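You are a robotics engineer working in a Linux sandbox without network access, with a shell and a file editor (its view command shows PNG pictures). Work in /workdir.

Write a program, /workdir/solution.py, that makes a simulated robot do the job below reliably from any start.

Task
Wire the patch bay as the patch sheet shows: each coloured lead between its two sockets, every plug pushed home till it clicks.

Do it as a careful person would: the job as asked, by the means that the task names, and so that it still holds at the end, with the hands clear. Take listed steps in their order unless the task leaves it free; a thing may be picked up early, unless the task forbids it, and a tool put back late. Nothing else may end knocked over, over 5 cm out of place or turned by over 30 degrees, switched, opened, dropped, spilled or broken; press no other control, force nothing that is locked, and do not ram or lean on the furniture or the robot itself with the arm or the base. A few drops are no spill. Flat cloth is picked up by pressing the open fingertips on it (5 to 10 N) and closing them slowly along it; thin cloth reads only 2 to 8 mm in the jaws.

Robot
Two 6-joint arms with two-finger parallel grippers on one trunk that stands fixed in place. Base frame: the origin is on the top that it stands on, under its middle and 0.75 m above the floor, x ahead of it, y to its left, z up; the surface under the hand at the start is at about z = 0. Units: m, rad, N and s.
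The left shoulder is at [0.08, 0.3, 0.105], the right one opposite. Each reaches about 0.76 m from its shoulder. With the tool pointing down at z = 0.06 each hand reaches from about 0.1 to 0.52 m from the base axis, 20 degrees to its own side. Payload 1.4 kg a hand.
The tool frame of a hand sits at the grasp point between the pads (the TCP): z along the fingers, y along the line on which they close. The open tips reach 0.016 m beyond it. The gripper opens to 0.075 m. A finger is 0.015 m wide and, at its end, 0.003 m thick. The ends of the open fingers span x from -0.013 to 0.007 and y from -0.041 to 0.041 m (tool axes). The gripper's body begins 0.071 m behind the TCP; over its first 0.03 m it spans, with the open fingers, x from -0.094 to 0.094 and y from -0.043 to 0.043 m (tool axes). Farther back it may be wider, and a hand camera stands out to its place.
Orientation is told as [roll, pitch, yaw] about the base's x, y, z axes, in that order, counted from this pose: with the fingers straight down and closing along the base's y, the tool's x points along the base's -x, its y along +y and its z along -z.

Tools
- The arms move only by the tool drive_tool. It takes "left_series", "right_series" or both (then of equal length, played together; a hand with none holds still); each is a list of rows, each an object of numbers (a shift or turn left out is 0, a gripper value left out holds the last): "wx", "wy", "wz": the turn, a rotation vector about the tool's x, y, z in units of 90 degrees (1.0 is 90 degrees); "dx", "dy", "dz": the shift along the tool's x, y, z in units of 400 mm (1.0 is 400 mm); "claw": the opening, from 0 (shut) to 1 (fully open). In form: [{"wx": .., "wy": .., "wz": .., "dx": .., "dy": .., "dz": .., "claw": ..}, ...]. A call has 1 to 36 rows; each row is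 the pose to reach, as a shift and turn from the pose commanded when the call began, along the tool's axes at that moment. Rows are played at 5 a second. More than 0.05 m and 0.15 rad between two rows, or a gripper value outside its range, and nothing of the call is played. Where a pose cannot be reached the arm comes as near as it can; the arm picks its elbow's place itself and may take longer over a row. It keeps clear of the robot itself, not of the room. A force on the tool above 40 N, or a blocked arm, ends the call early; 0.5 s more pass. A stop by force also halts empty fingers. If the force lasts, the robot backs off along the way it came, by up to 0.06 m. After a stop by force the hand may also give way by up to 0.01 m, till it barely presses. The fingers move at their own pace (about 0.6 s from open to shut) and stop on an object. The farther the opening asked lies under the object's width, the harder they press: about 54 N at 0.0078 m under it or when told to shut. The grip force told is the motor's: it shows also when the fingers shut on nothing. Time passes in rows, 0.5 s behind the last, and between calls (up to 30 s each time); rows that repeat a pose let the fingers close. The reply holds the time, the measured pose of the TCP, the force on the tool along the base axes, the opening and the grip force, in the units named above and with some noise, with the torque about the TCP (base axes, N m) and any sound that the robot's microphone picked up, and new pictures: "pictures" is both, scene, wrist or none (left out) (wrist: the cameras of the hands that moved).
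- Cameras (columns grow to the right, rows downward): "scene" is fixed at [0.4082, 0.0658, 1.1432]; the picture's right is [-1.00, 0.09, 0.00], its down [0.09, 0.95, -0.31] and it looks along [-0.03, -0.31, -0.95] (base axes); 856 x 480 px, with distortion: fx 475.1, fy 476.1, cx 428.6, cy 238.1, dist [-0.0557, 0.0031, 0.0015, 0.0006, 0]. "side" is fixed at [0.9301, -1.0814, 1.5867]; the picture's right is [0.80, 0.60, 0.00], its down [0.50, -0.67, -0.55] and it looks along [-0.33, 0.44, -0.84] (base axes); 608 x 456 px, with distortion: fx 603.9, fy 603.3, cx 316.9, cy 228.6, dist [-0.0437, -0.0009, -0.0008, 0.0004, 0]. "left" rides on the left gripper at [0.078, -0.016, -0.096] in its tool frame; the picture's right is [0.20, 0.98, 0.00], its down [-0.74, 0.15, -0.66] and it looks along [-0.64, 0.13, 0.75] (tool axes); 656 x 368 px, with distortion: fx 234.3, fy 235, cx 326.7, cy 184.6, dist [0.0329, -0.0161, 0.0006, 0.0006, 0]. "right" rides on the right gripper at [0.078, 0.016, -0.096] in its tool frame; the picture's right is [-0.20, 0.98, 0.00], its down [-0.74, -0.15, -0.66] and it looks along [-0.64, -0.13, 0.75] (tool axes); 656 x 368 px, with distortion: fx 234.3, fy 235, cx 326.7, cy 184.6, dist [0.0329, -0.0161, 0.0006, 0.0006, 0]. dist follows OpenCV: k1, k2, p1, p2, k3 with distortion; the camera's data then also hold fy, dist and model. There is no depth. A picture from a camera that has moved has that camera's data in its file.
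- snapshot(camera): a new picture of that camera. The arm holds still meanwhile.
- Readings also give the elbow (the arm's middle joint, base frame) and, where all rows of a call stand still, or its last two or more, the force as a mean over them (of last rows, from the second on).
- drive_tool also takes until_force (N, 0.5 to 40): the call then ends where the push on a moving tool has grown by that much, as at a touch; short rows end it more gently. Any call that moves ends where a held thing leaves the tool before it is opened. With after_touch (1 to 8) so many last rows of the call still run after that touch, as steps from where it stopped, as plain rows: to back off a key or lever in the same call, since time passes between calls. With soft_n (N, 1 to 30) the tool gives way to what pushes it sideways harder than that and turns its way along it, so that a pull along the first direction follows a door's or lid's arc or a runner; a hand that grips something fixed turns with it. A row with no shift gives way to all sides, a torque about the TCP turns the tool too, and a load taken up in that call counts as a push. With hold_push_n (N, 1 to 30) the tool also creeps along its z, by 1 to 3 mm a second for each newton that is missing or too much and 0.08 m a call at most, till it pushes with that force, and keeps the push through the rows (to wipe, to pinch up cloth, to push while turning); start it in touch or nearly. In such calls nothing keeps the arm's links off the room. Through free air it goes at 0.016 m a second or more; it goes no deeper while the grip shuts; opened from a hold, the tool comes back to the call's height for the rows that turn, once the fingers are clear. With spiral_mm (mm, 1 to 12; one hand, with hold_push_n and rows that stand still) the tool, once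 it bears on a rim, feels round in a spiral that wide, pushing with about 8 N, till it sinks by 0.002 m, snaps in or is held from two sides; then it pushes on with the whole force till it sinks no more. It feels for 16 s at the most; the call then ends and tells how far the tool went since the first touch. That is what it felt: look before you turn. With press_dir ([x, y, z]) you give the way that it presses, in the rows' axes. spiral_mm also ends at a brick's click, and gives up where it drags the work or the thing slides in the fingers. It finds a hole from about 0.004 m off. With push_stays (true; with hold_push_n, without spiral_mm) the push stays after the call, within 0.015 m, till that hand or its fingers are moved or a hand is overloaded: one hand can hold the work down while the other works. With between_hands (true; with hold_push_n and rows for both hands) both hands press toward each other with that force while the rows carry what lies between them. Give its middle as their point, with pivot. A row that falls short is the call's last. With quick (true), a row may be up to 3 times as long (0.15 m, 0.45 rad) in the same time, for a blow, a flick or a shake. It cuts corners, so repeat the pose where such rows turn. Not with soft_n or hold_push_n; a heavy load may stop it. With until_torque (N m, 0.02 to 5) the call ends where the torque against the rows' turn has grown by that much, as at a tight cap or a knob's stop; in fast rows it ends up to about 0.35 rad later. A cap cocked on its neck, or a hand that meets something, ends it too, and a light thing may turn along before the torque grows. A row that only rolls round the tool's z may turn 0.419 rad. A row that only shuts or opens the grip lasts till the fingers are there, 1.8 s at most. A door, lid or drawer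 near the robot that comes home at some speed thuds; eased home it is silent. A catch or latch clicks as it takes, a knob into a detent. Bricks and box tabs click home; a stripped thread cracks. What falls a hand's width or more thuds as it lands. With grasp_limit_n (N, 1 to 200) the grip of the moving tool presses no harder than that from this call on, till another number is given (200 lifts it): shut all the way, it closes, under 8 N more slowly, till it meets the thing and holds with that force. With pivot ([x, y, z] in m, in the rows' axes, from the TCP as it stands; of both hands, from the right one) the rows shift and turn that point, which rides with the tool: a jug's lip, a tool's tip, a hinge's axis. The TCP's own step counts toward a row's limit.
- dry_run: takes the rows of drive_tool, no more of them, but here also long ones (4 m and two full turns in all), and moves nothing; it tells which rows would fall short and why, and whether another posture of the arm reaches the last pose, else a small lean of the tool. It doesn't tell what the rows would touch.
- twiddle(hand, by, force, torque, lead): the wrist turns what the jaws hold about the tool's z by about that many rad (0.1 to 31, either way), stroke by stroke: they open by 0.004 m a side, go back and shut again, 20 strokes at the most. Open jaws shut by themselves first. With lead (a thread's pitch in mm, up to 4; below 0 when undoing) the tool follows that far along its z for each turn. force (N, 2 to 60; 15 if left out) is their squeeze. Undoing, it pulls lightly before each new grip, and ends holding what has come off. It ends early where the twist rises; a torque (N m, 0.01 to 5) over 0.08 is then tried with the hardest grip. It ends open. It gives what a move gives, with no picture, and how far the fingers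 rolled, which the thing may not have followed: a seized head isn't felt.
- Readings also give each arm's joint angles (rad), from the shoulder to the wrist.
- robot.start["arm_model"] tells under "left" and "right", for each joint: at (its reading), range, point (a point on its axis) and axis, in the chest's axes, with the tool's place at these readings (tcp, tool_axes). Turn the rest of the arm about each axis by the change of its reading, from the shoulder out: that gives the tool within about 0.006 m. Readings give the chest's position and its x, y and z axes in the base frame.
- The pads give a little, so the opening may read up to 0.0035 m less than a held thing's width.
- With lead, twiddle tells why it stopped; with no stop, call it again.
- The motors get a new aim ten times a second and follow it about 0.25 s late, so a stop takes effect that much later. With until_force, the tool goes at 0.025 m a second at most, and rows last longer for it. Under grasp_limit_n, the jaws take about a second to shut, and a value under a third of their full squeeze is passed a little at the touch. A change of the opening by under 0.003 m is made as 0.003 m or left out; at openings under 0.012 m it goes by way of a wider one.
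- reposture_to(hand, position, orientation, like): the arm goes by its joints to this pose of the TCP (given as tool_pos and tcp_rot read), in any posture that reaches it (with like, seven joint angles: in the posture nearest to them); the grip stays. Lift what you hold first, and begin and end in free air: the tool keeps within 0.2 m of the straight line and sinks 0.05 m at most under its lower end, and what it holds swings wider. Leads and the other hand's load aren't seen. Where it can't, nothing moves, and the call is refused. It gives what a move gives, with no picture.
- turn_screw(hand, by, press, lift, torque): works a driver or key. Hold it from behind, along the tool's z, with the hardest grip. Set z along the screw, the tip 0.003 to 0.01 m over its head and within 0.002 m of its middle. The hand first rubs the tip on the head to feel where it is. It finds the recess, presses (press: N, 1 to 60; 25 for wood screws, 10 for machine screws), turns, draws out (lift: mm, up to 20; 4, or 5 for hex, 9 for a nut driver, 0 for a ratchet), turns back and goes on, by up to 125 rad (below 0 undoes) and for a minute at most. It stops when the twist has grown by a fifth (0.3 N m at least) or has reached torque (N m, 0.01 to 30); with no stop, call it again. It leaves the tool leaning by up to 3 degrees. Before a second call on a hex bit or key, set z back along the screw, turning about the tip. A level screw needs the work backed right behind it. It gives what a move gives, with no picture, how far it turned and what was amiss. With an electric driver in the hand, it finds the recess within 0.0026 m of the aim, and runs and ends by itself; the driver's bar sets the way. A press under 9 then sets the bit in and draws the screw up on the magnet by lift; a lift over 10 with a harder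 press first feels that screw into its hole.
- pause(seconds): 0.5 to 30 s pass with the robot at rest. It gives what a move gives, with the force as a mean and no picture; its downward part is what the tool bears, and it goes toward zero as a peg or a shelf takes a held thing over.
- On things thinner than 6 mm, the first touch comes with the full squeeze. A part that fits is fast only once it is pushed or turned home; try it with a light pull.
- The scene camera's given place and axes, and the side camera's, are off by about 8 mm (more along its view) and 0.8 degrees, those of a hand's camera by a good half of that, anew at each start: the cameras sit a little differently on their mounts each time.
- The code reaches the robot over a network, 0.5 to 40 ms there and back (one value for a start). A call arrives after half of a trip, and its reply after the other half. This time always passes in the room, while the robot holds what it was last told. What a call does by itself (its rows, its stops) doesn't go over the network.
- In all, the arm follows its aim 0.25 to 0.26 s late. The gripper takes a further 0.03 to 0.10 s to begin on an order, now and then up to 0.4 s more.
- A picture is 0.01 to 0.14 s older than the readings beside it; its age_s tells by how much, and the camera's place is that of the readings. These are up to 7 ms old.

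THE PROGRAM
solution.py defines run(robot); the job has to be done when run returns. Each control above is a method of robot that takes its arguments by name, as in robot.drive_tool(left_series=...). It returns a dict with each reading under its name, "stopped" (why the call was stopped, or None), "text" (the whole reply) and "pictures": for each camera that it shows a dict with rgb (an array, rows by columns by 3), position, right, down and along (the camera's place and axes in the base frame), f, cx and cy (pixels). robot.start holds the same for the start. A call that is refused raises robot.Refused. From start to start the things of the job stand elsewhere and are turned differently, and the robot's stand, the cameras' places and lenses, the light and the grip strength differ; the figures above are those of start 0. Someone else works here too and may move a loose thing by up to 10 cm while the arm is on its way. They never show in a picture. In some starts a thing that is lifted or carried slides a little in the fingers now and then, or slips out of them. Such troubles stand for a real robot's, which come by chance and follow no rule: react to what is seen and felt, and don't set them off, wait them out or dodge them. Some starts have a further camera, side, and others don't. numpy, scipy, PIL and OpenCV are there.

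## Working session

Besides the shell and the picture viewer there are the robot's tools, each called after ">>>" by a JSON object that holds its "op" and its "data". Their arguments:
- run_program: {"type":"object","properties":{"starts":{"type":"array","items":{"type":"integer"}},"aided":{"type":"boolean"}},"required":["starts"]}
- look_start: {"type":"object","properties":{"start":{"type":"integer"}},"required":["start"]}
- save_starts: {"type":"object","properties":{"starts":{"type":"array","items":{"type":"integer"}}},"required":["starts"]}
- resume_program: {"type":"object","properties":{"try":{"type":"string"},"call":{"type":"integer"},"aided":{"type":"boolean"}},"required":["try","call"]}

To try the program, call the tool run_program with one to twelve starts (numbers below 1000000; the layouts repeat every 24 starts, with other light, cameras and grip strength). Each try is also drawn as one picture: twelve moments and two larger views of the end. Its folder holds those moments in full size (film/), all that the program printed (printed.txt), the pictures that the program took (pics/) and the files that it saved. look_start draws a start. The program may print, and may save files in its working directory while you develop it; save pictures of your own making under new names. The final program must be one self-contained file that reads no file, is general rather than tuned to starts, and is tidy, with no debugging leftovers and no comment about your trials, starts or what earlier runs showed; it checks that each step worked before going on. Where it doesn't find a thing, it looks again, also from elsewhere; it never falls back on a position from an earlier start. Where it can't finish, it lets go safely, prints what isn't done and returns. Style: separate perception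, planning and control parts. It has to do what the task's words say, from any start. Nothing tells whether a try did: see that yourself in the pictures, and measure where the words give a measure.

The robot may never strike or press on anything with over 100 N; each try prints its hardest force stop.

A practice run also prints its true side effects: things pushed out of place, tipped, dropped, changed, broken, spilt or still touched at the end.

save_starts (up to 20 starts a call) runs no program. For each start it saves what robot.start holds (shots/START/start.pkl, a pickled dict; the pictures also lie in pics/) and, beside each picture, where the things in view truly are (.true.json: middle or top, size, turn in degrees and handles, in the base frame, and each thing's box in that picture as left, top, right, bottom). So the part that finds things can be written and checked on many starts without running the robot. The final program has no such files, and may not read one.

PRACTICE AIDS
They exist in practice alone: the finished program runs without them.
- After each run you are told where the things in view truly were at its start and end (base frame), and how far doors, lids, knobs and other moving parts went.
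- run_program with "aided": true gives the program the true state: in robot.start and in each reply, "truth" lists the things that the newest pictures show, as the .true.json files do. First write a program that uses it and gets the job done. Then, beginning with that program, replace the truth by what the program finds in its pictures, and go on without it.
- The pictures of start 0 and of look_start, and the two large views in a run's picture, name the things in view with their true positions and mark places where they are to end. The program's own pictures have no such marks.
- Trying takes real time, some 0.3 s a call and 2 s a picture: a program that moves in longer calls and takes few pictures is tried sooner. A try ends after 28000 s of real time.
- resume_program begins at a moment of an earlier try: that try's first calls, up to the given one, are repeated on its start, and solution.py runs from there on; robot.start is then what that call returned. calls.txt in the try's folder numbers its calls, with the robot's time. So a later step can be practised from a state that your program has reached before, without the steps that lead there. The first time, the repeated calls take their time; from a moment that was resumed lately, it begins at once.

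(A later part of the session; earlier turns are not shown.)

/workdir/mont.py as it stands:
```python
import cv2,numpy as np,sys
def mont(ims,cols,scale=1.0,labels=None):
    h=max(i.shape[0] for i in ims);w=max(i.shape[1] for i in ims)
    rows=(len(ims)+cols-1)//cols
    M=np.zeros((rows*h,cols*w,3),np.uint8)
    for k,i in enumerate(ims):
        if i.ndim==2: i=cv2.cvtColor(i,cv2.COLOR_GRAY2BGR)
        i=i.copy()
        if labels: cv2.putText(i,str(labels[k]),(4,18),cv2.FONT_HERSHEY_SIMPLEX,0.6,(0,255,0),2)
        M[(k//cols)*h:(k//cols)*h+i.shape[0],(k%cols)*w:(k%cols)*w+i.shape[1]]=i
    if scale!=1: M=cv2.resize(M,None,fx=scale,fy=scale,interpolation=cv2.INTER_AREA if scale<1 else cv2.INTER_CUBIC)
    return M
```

View /workdir/v/scene0.png

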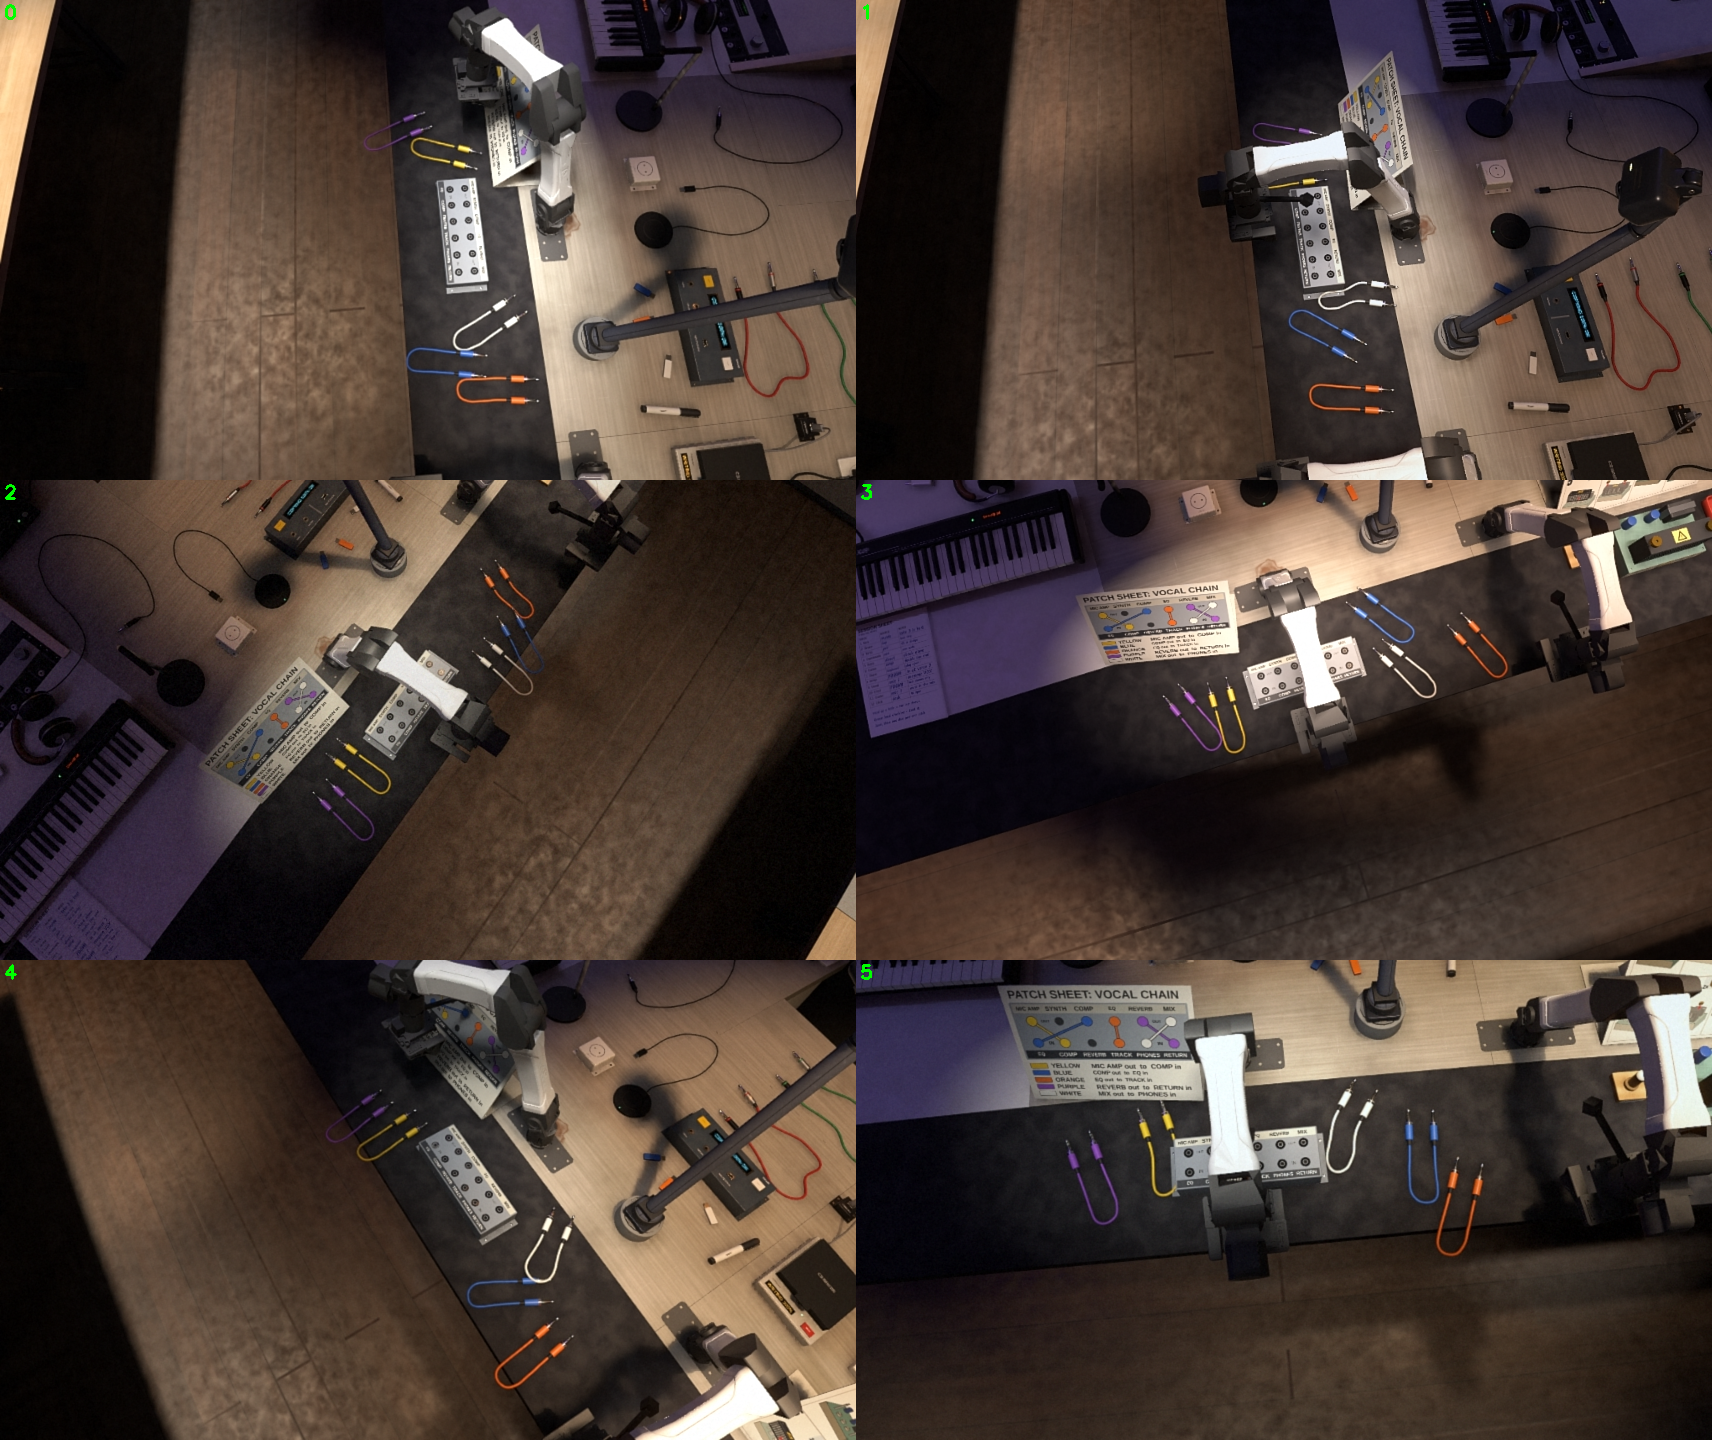

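View /workdir/v/scene1.png

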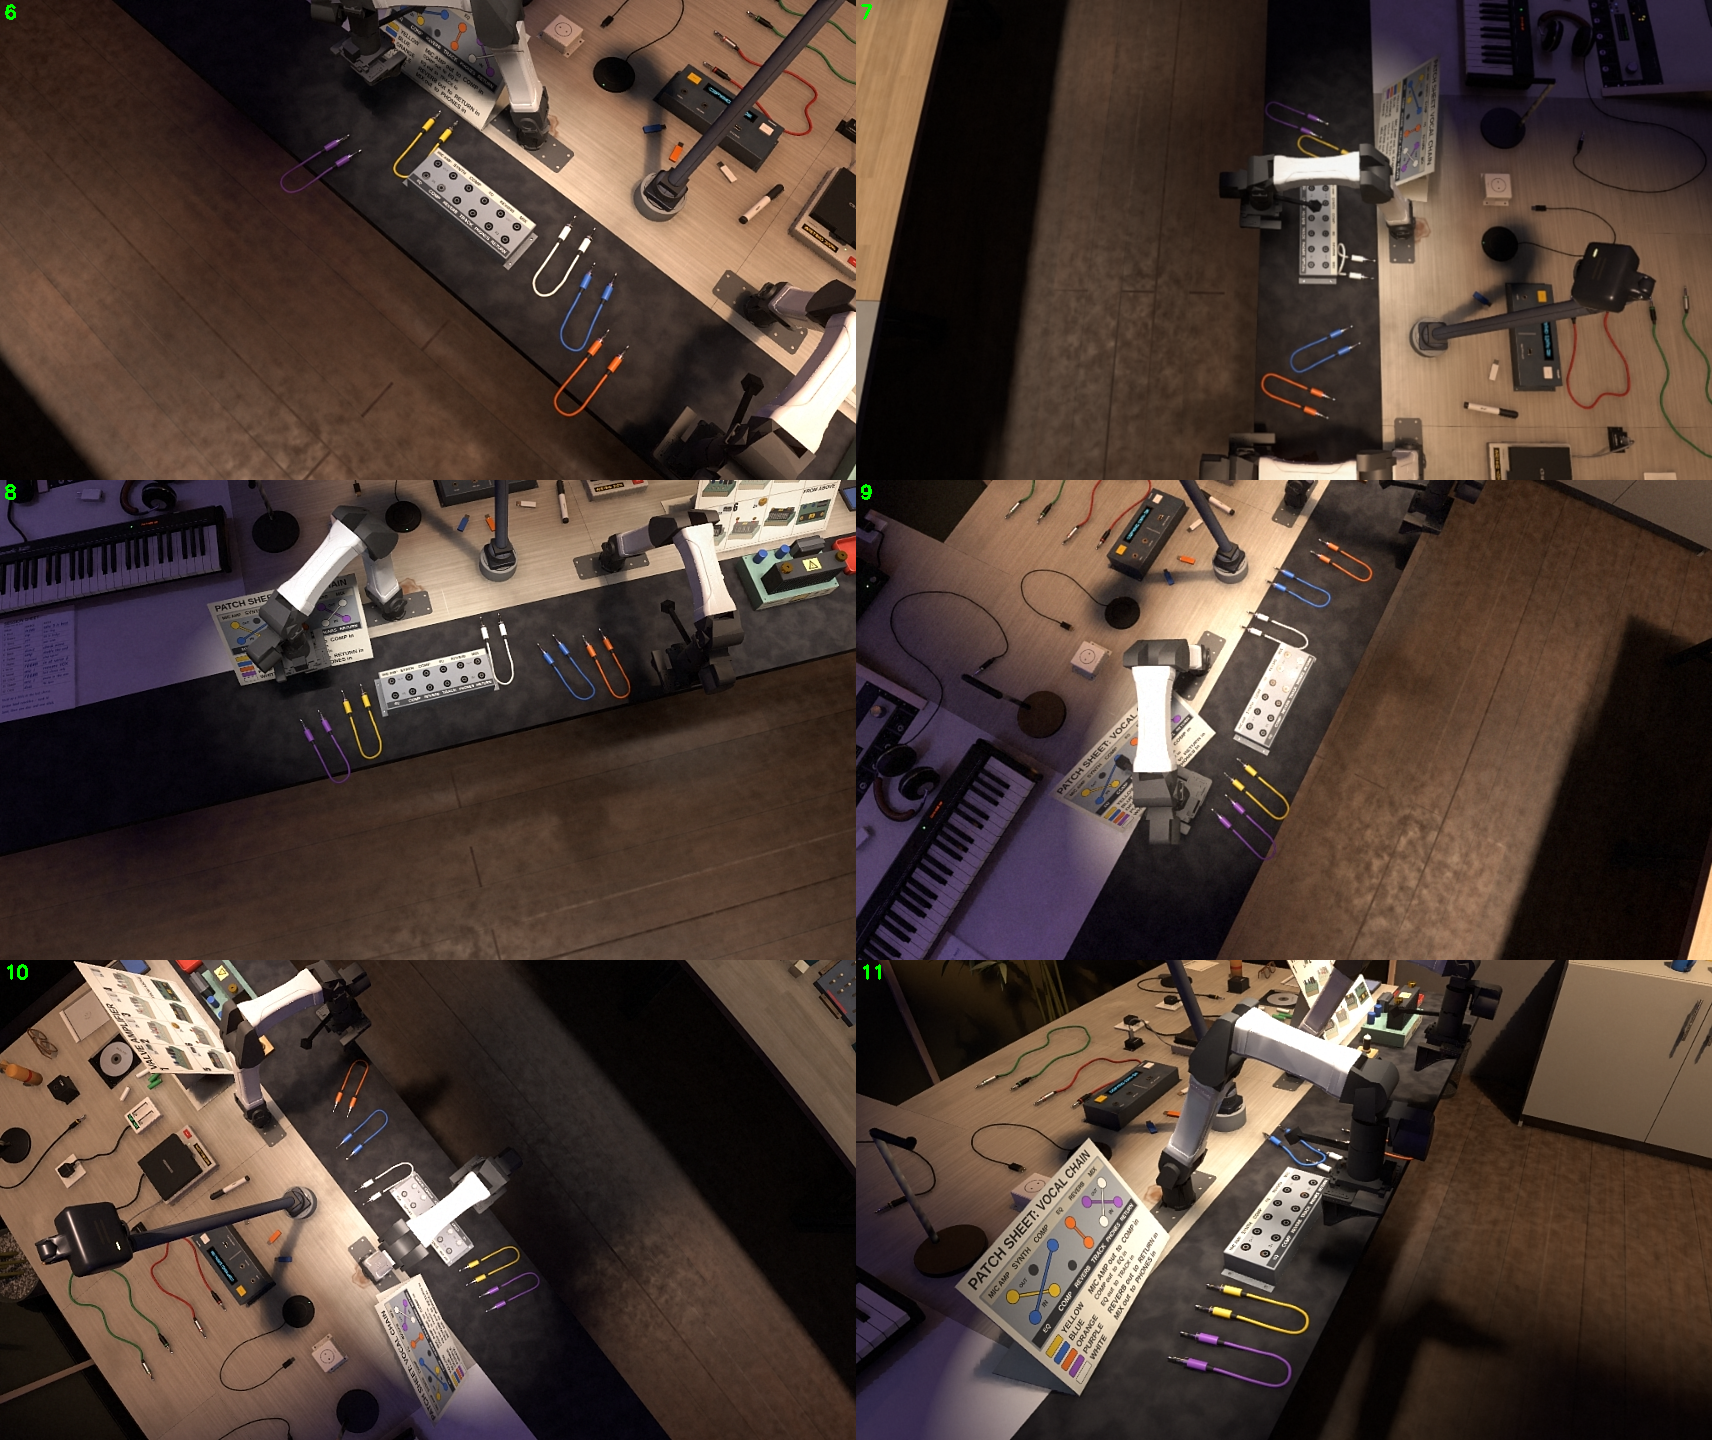

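View /workdir/v/scene2.png

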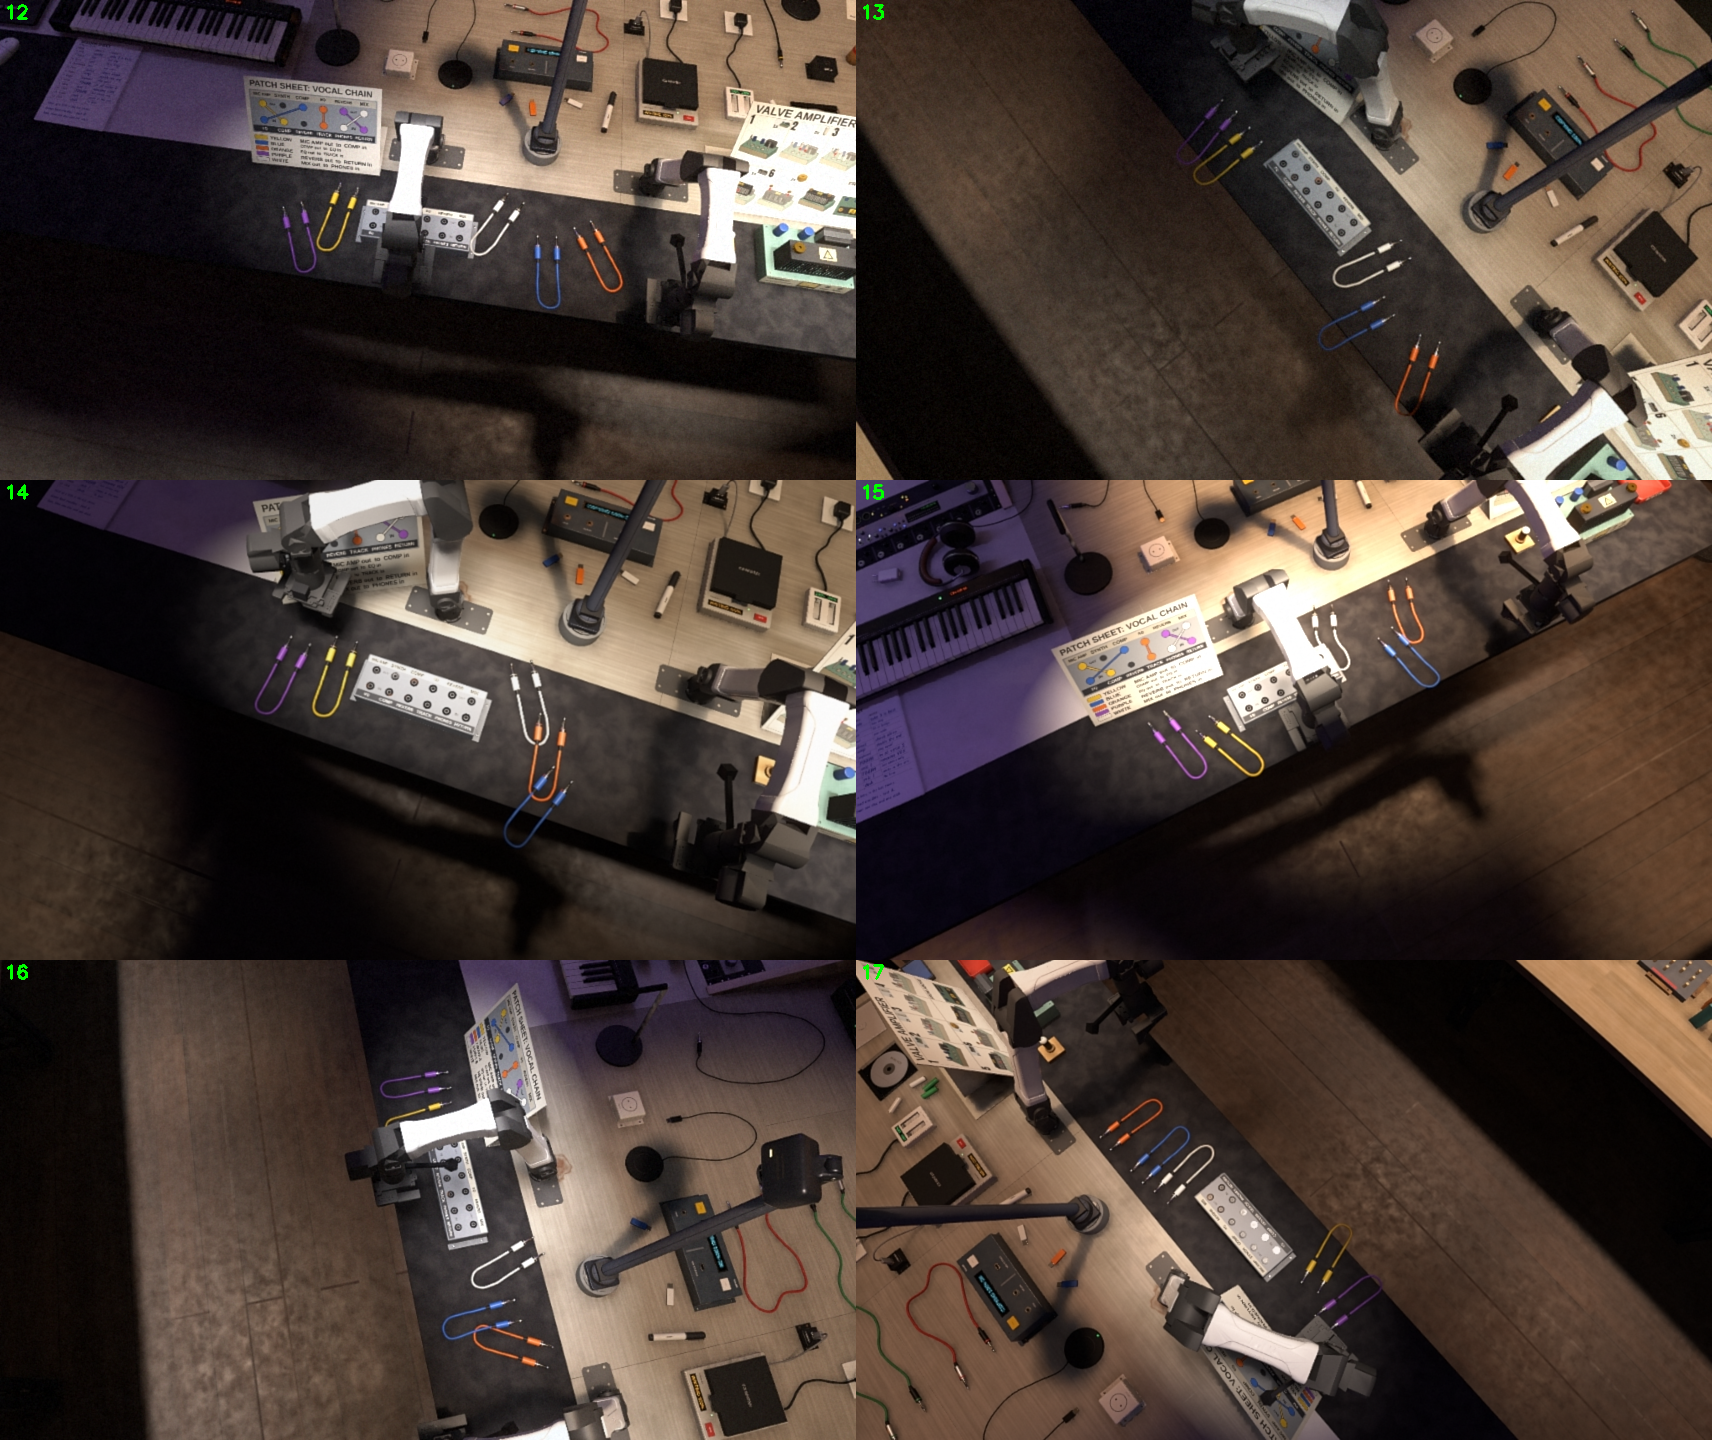

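View /workdir/v/scene3.png

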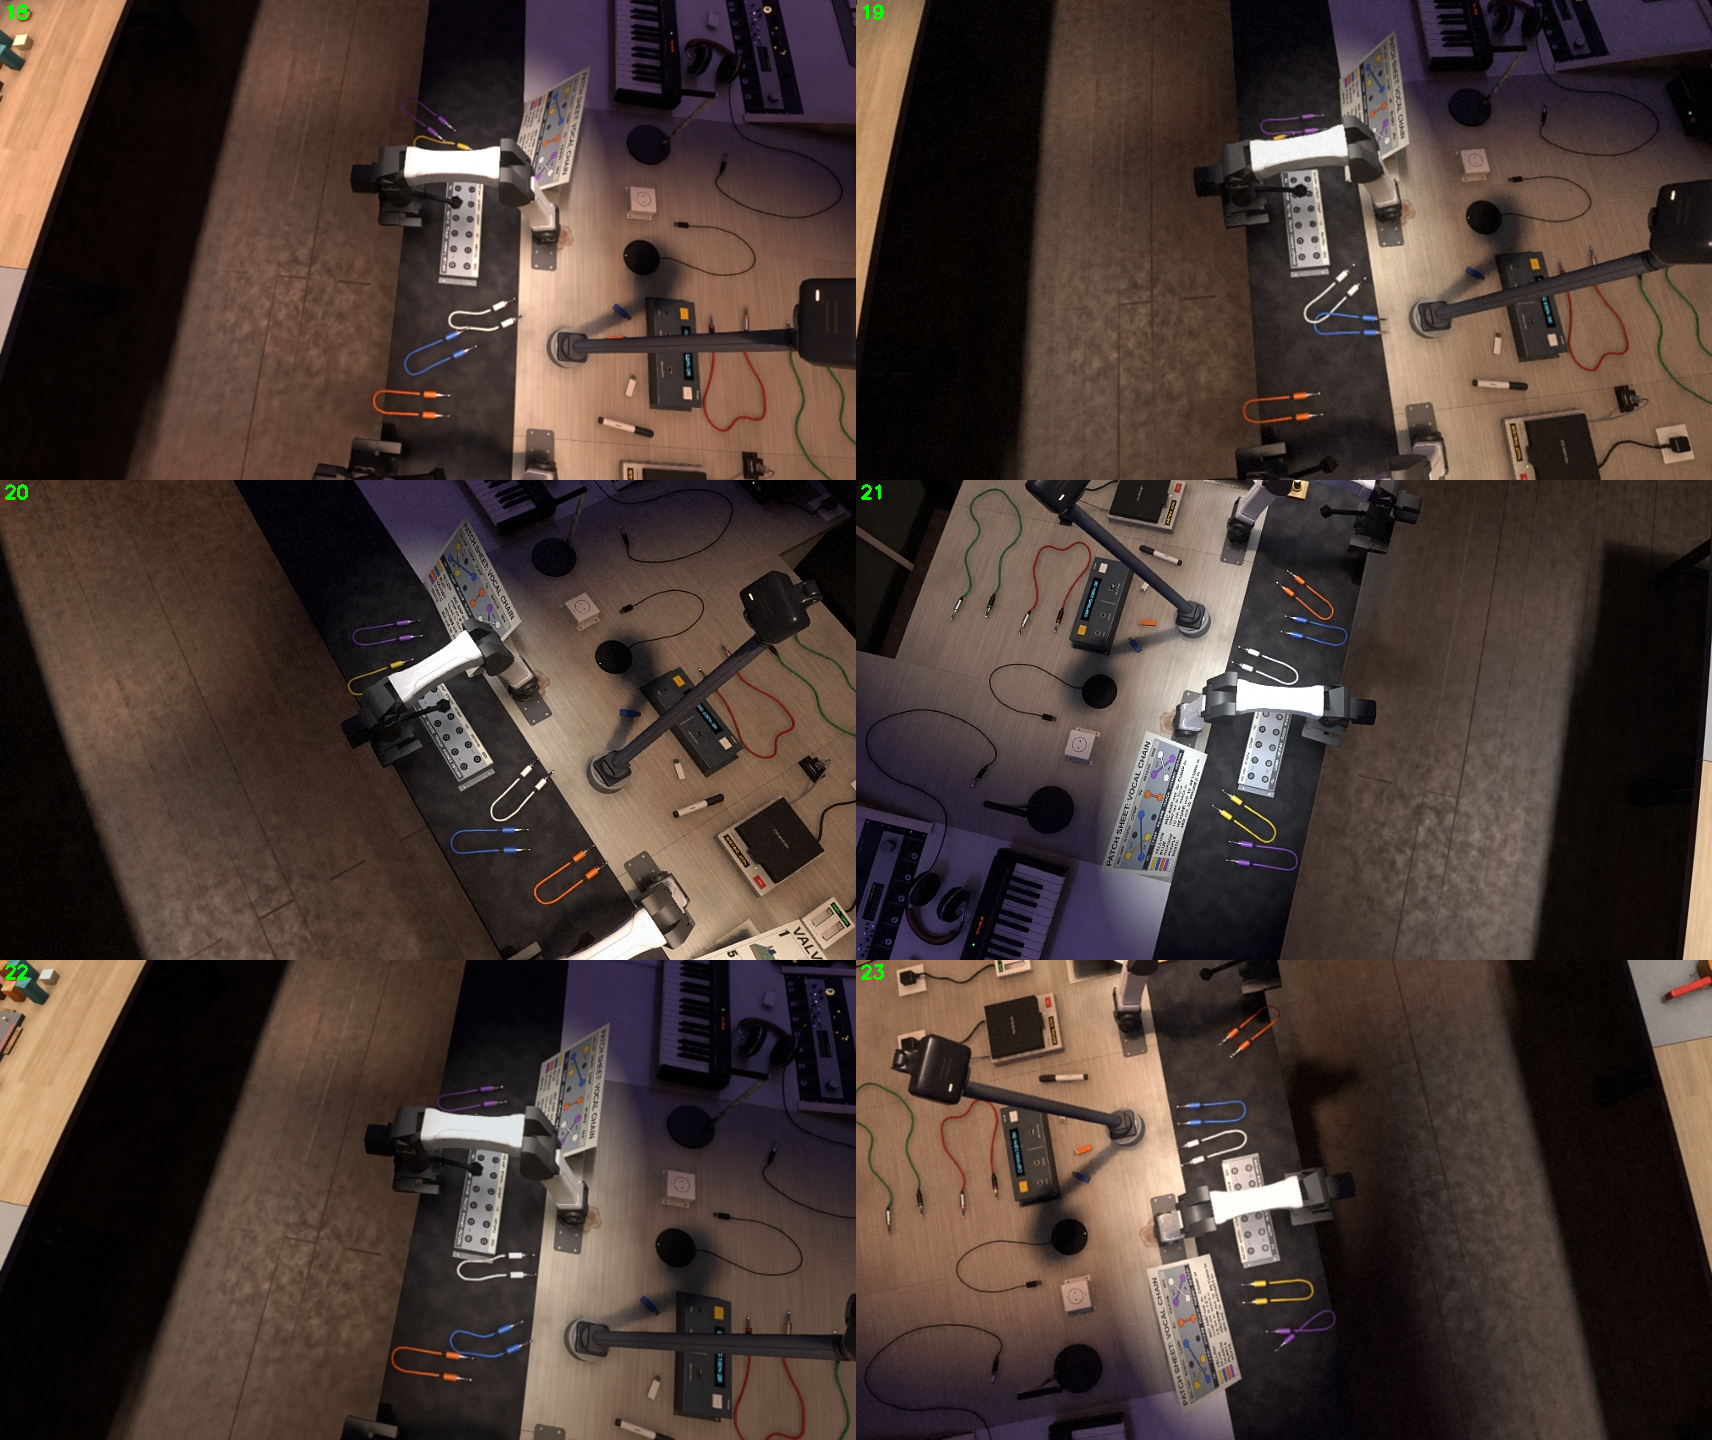

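```bash
cd /workdir; python3 -c "
from mont import *
ims=[cv2.imread(f'shots/{s}/pics/000_right.png') for s in [1,2,3,5,7,10]]
cv2.imwrite(f'v/r.png',mont(ims,2,1.3,[1,2,3,5,7,10]))
i=cv2.imread('shots/5/pics/000_scene.png')[10:160,130:370]
cv2.imwrite('v/sheet.png',cv2.resize(i,None,fx=4,fy=4,interpolation=cv2.INTER_CUBIC))
"
python3 - <<'E'
import json,glob,pickle
names=set()
for s in range(24):
    T={}
    L=[]
    for f in glob.glob(f'/workdir/shots/{s}/pics/*.true.json'):
        for t in json.load(open(f))['things']:
            names.add(t['name'])
            k=(t['name'],tuple(t['centre']))
            T[k]=t
    out=[]
    for k,t in sorted(T.items()):
        if 'plug' in k[0]: out.append(f"{k[0][0]}({t['centre'][0]:.2f},{t['centre'][1]:.2f},{t['centre'][2]*1000:.0f},{t['yaw']:.0f},{t['tilt']})")
        if 'sheet' in k[0]: out.append(f"S({t['centre'][0]:.2f},{t['centre'][1]:.2f},{t['yaw']})")
    print(s,' '.join(out))
print(names)
E
```

```text
0 b(0.29,0.01,7,80,90) b(0.30,0.06,7,79,90) o(0.18,0.07,7,83,90) o(0.19,0.12,7,83,90) S(0.11,-0.58,89.0) p(0.37,-0.59,7,109,90) p(0.39,-0.64,7,109,90) w(0.18,-0.06,7,118,90) w(0.20,-0.11,7,118,90) y(0.24,-0.52,7,69,90) y(0.26,-0.48,7,70,90)
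1 b(0.24,-0.04,7,52,90) b(0.27,0.00,7,52,90) o(0.20,0.09,7,79,90) o(0.21,0.14,7,79,90) p(0.26,-0.62,7,69,90) p(0.28,-0.57,7,70,90) w(0.14,-0.15,7,74,90) w(0.16,-0.11,7,74,90) y(0.27,-0.51,7,91,90) y(0.27,-0.46,7,91,90)
2 b(0.37,0.03,7,64,90) b(0.39,0.07,7,64,91) o(0.25,0.12,7,67,90) o(0.27,0.16,7,67,90) p(0.26,-0.63,7,83,90) p(0.26,-0.58,7,83,90) w(0.37,-0.08,7,85,90) w(0.38,-0.03,7,85,90) y(0.22,-0.53,7,90,90) y(0.22,-0.48,7,90,90)
3 b(0.15,-0.07,7,125,90) b(0.18,-0.11,7,126,90) o(0.29,0.15,7,115,90) o(0.31,0.11,7,115,90) p(0.26,-0.59,7,113,90) p(0.27,-0.63,7,113,90) w(0.29,-0.06,7,125,90) w(0.31,-0.09,7,119,90) y(0.28,-0.53,7,90,90) y(0.28,-0.48,7,90,90)
4 b(0.29,-0.01,7,61,90) b(0.31,0.03,7,61,90) o(0.32,0.13,7,96,90) o(0.33,0.09,7,96,90) S(0.10,-0.59,95.0) p(0.36,-0.57,7,99,90) p(0.37,-0.62,7,99,90) w(0.15,-0.07,7,122,90) w(0.17,-0.11,7,122,90) y(0.32,-0.47,7,95,90) y(0.32,-0.52,7,95,90)
5 b(0.24,0.03,7,84,90) b(0.25,0.07,7,84,90) o(0.35,0.10,7,69,90) o(0.37,0.14,7,69,90) p(0.23,-0.58,7,108,90) p(0.24,-0.63,7,108,90) w(0.17,-0.08,7,57,90) w(0.19,-0.04,7,57,90) y(0.18,-0.44,7,105,90) y(0.19,-0.49,7,105,90)
6 b(0.23,0.04,7,102,90) b(0.24,-0.01,7,102,90) o(0.34,0.09,7,90,90) o(0.34,0.13,7,90,90) S(0.05,-0.56,89.0) p(0.37,-0.61,7,77,90) p(0.38,-0.57,7,77,90) w(0.18,-0.06,7,98,90) w(0.19,-0.10,7,98,90) y(0.18,-0.45,7,96,90) y(0.18,-0.49,7,96,90)
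7 b(0.21,0.03,7,115,90) b(0.23,-0.01,7,115,90) o(0.28,0.15,7,70,90) o(0.30,0.19,7,70,90) p(0.29,-0.63,7,66,90) p(0.31,-0.58,7,66,90) w(0.17,-0.21,7,83,90) w(0.18,-0.16,7,83,90) y(0.20,-0.51,7,60,90) y(0.22,-0.47,7,60,90)
8 b(0.27,0.09,7,108,90) b(0.28,0.05,7,108,90) o(0.28,0.21,7,99,90) o(0.29,0.16,7,99,90) S(0.10,-0.55,89.0) p(0.32,-0.53,7,106,90) p(0.33,-0.58,7,106,90) w(0.17,-0.09,7,88,90) w(0.18,-0.04,7,88,90) y(0.28,-0.42,7,96,90) y(0.29,-0.47,7,96,90)
9 b(0.14,0.01,7,88,90) b(0.15,0.06,7,88,90) o(0.22,0.15,7,84,90) o(0.22,0.20,7,84,90) S(0.07,-0.59,75.0) p(0.31,-0.63,7,73,90) p(0.33,-0.58,7,73,90) w(0.14,-0.10,7,94,90) w(0.15,-0.15,7,94,90) y(0.30,-0.54,7,76,90) y(0.31,-0.49,7,76,90)
10 b(0.23,0.07,7,95,90) b(0.23,0.02,7,95,90) o(0.29,0.18,7,121,90) o(0.31,0.14,7,121,90) p(0.28,-0.62,7,77,90) p(0.29,-0.57,7,78,90) w(0.19,-0.13,7,85,90) w(0.19,-0.08,7,84,90) y(0.28,-0.52,7,77,90) y(0.29,-0.48,7,77,90)
11 b(0.14,-0.03,7,64,90) b(0.17,0.01,7,64,90) o(0.31,0.08,7,93,90) o(0.32,0.03,7,93,90) p(0.28,-0.57,7,100,90) p(0.29,-0.62,7,100,90) w(0.28,-0.08,7,79,90) w(0.29,-0.03,7,79,90) y(0.27,-0.47,7,98,90) y(0.28,-0.52,7,98,90)
12 b(0.29,0.06,7,96,90) b(0.29,0.01,7,95,90) o(0.22,0.16,7,121,90) o(0.25,0.12,7,121,90) p(0.29,-0.58,7,115,90) p(0.31,-0.62,7,115,90) w(0.18,-0.09,7,64,90) w(0.20,-0.05,7,63,90) y(0.22,-0.51,7,82,90) y(0.23,-0.47,7,82,90)
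13 b(0.36,-0.01,7,78,90) b(0.37,0.04,7,78,90) o(0.32,0.18,7,120,90) o(0.34,0.14,7,120,90) S(0.08,-0.58,99.0) p(0.34,-0.58,7,102,90) p(0.35,-0.63,7,102,90) w(0.23,-0.09,7,75,90) w(0.25,-0.04,7,75,90) y(0.34,-0.53,7,90,90) y(0.34,-0.48,7,90,90)
14 b(0.37,0.01,7,68,89) b(0.39,0.06,7,69,90) o(0.26,0.03,7,97,90) o(0.27,-0.03,7,99,87) S(0.03,-0.56,118.0) p(0.28,-0.62,7,86,90) p(0.28,-0.57,7,86,90) w(0.15,-0.07,7,120,90) w(0.18,-0.11,7,118,90) y(0.24,-0.47,7,94,90) y(0.25,-0.52,7,94,90)
15 b(0.30,0.04,7,102,90) b(0.31,-0.01,7,102,90) o(0.18,0.08,7,70,90) o(0.19,0.13,7,70,90) p(0.24,-0.58,7,103,90) p(0.25,-0.62,7,103,90) w(0.15,-0.13,7,67,90) w(0.17,-0.09,7,67,90) y(0.30,-0.48,7,114,90) y(0.32,-0.52,7,114,90)
16 b(0.24,0.06,7,90,88) b(0.25,0.01,7,93,90) o(0.18,0.12,7,62,90) o(0.20,0.17,7,61,90) p(0.27,-0.62,7,88,90) p(0.28,-0.58,7,88,90) w(0.14,-0.07,7,109,90) w(0.16,-0.12,7,109,90) y(0.28,-0.48,7,96,90) y(0.28,-0.53,7,96,90)
17 b(0.19,0.03,7,95,90) b(0.20,-0.02,7,95,90) o(0.18,0.16,7,90,90) o(0.19,0.11,7,90,90) S(0.09,-0.56,86.0) p(0.31,-0.63,7,85,90) p(0.31,-0.58,7,85,90) w(0.20,-0.06,7,98,90) w(0.21,-0.10,7,98,90) y(0.34,-0.49,7,107,90) y(0.35,-0.53,7,107,90)
18 b(0.26,0.03,7,118,90) b(0.28,-0.01,7,118,90) o(0.32,0.19,7,92,90) o(0.33,0.14,7,92,90) p(0.36,-0.62,7,53,90) p(0.39,-0.58,7,53,90) w(0.14,-0.06,7,119,90) w(0.17,-0.10,7,119,90) y(0.29,-0.54,7,74,90) y(0.30,-0.50,7,74,90)
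19 b(0.14,-0.01,7,79,88) b(0.14,0.02,7,84,90) o(0.33,0.20,7,91,90) o(0.34,0.15,7,91,90) p(0.23,-0.57,7,93,90) p(0.23,-0.61,7,93,90) w(0.17,-0.10,7,128,90) w(0.20,-0.14,7,128,90) y(0.31,-0.51,7,104,90) y(0.32,-0.55,7,104,90)
20 b(0.28,0.00,7,62,90) b(0.30,0.05,7,62,90) o(0.16,0.18,7,94,90) o(0.17,0.13,7,94,90) p(0.23,-0.63,7,70,90) p(0.24,-0.58,7,70,90) w(0.15,-0.06,7,106,90) w(0.16,-0.11,7,106,90) y(0.30,-0.52,7,81,90) y(0.31,-0.47,7,81,90)
21 b(0.29,0.02,7,89,90) b(0.29,0.07,7,89,90) o(0.24,0.15,7,63,90) o(0.26,0.20,7,63,90) p(0.29,-0.58,7,95,90) p(0.29,-0.62,7,94,90) w(0.17,-0.10,7,81,90) w(0.18,-0.05,7,81,90) y(0.22,-0.51,7,69,90) y(0.23,-0.46,7,69,90)
22 b(0.15,0.04,7,123,90) b(0.18,0.00,7,123,90) o(0.29,0.14,7,93,90) o(0.29,0.09,7,93,90) p(0.30,-0.58,7,109,90) p(0.31,-0.63,7,109,90) w(0.17,-0.12,7,101,90) w(0.18,-0.17,7,101,90) y(0.35,-0.48,7,113,90) y(0.37,-0.53,7,113,90)
23 b(0.18,-0.02,7,82,90) b(0.18,0.03,7,82,90) o(0.33,0.20,7,120,90) o(0.35,0.15,7,120,90) p(0.30,-0.62,7,-100,87) p(0.31,-0.65,9,-61,95) w(0.16,-0.08,7,97,90) w(0.17,-0.13,7,97,90) y(0.26,-0.53,7,83,90) y(0.26,-0.49,7,82,90)
{'purple patch lead', 'white jack plug', 'burnt valve', 'purple jack plug', 'valve holder', 'orange patch lead', 'orange jack plug', 'yellow jack plug', 'white patch lead', 'thumb nut', 'patch sheet', 'blue patch lead', 'yellow patch lead', 'blue jack plug'}
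```

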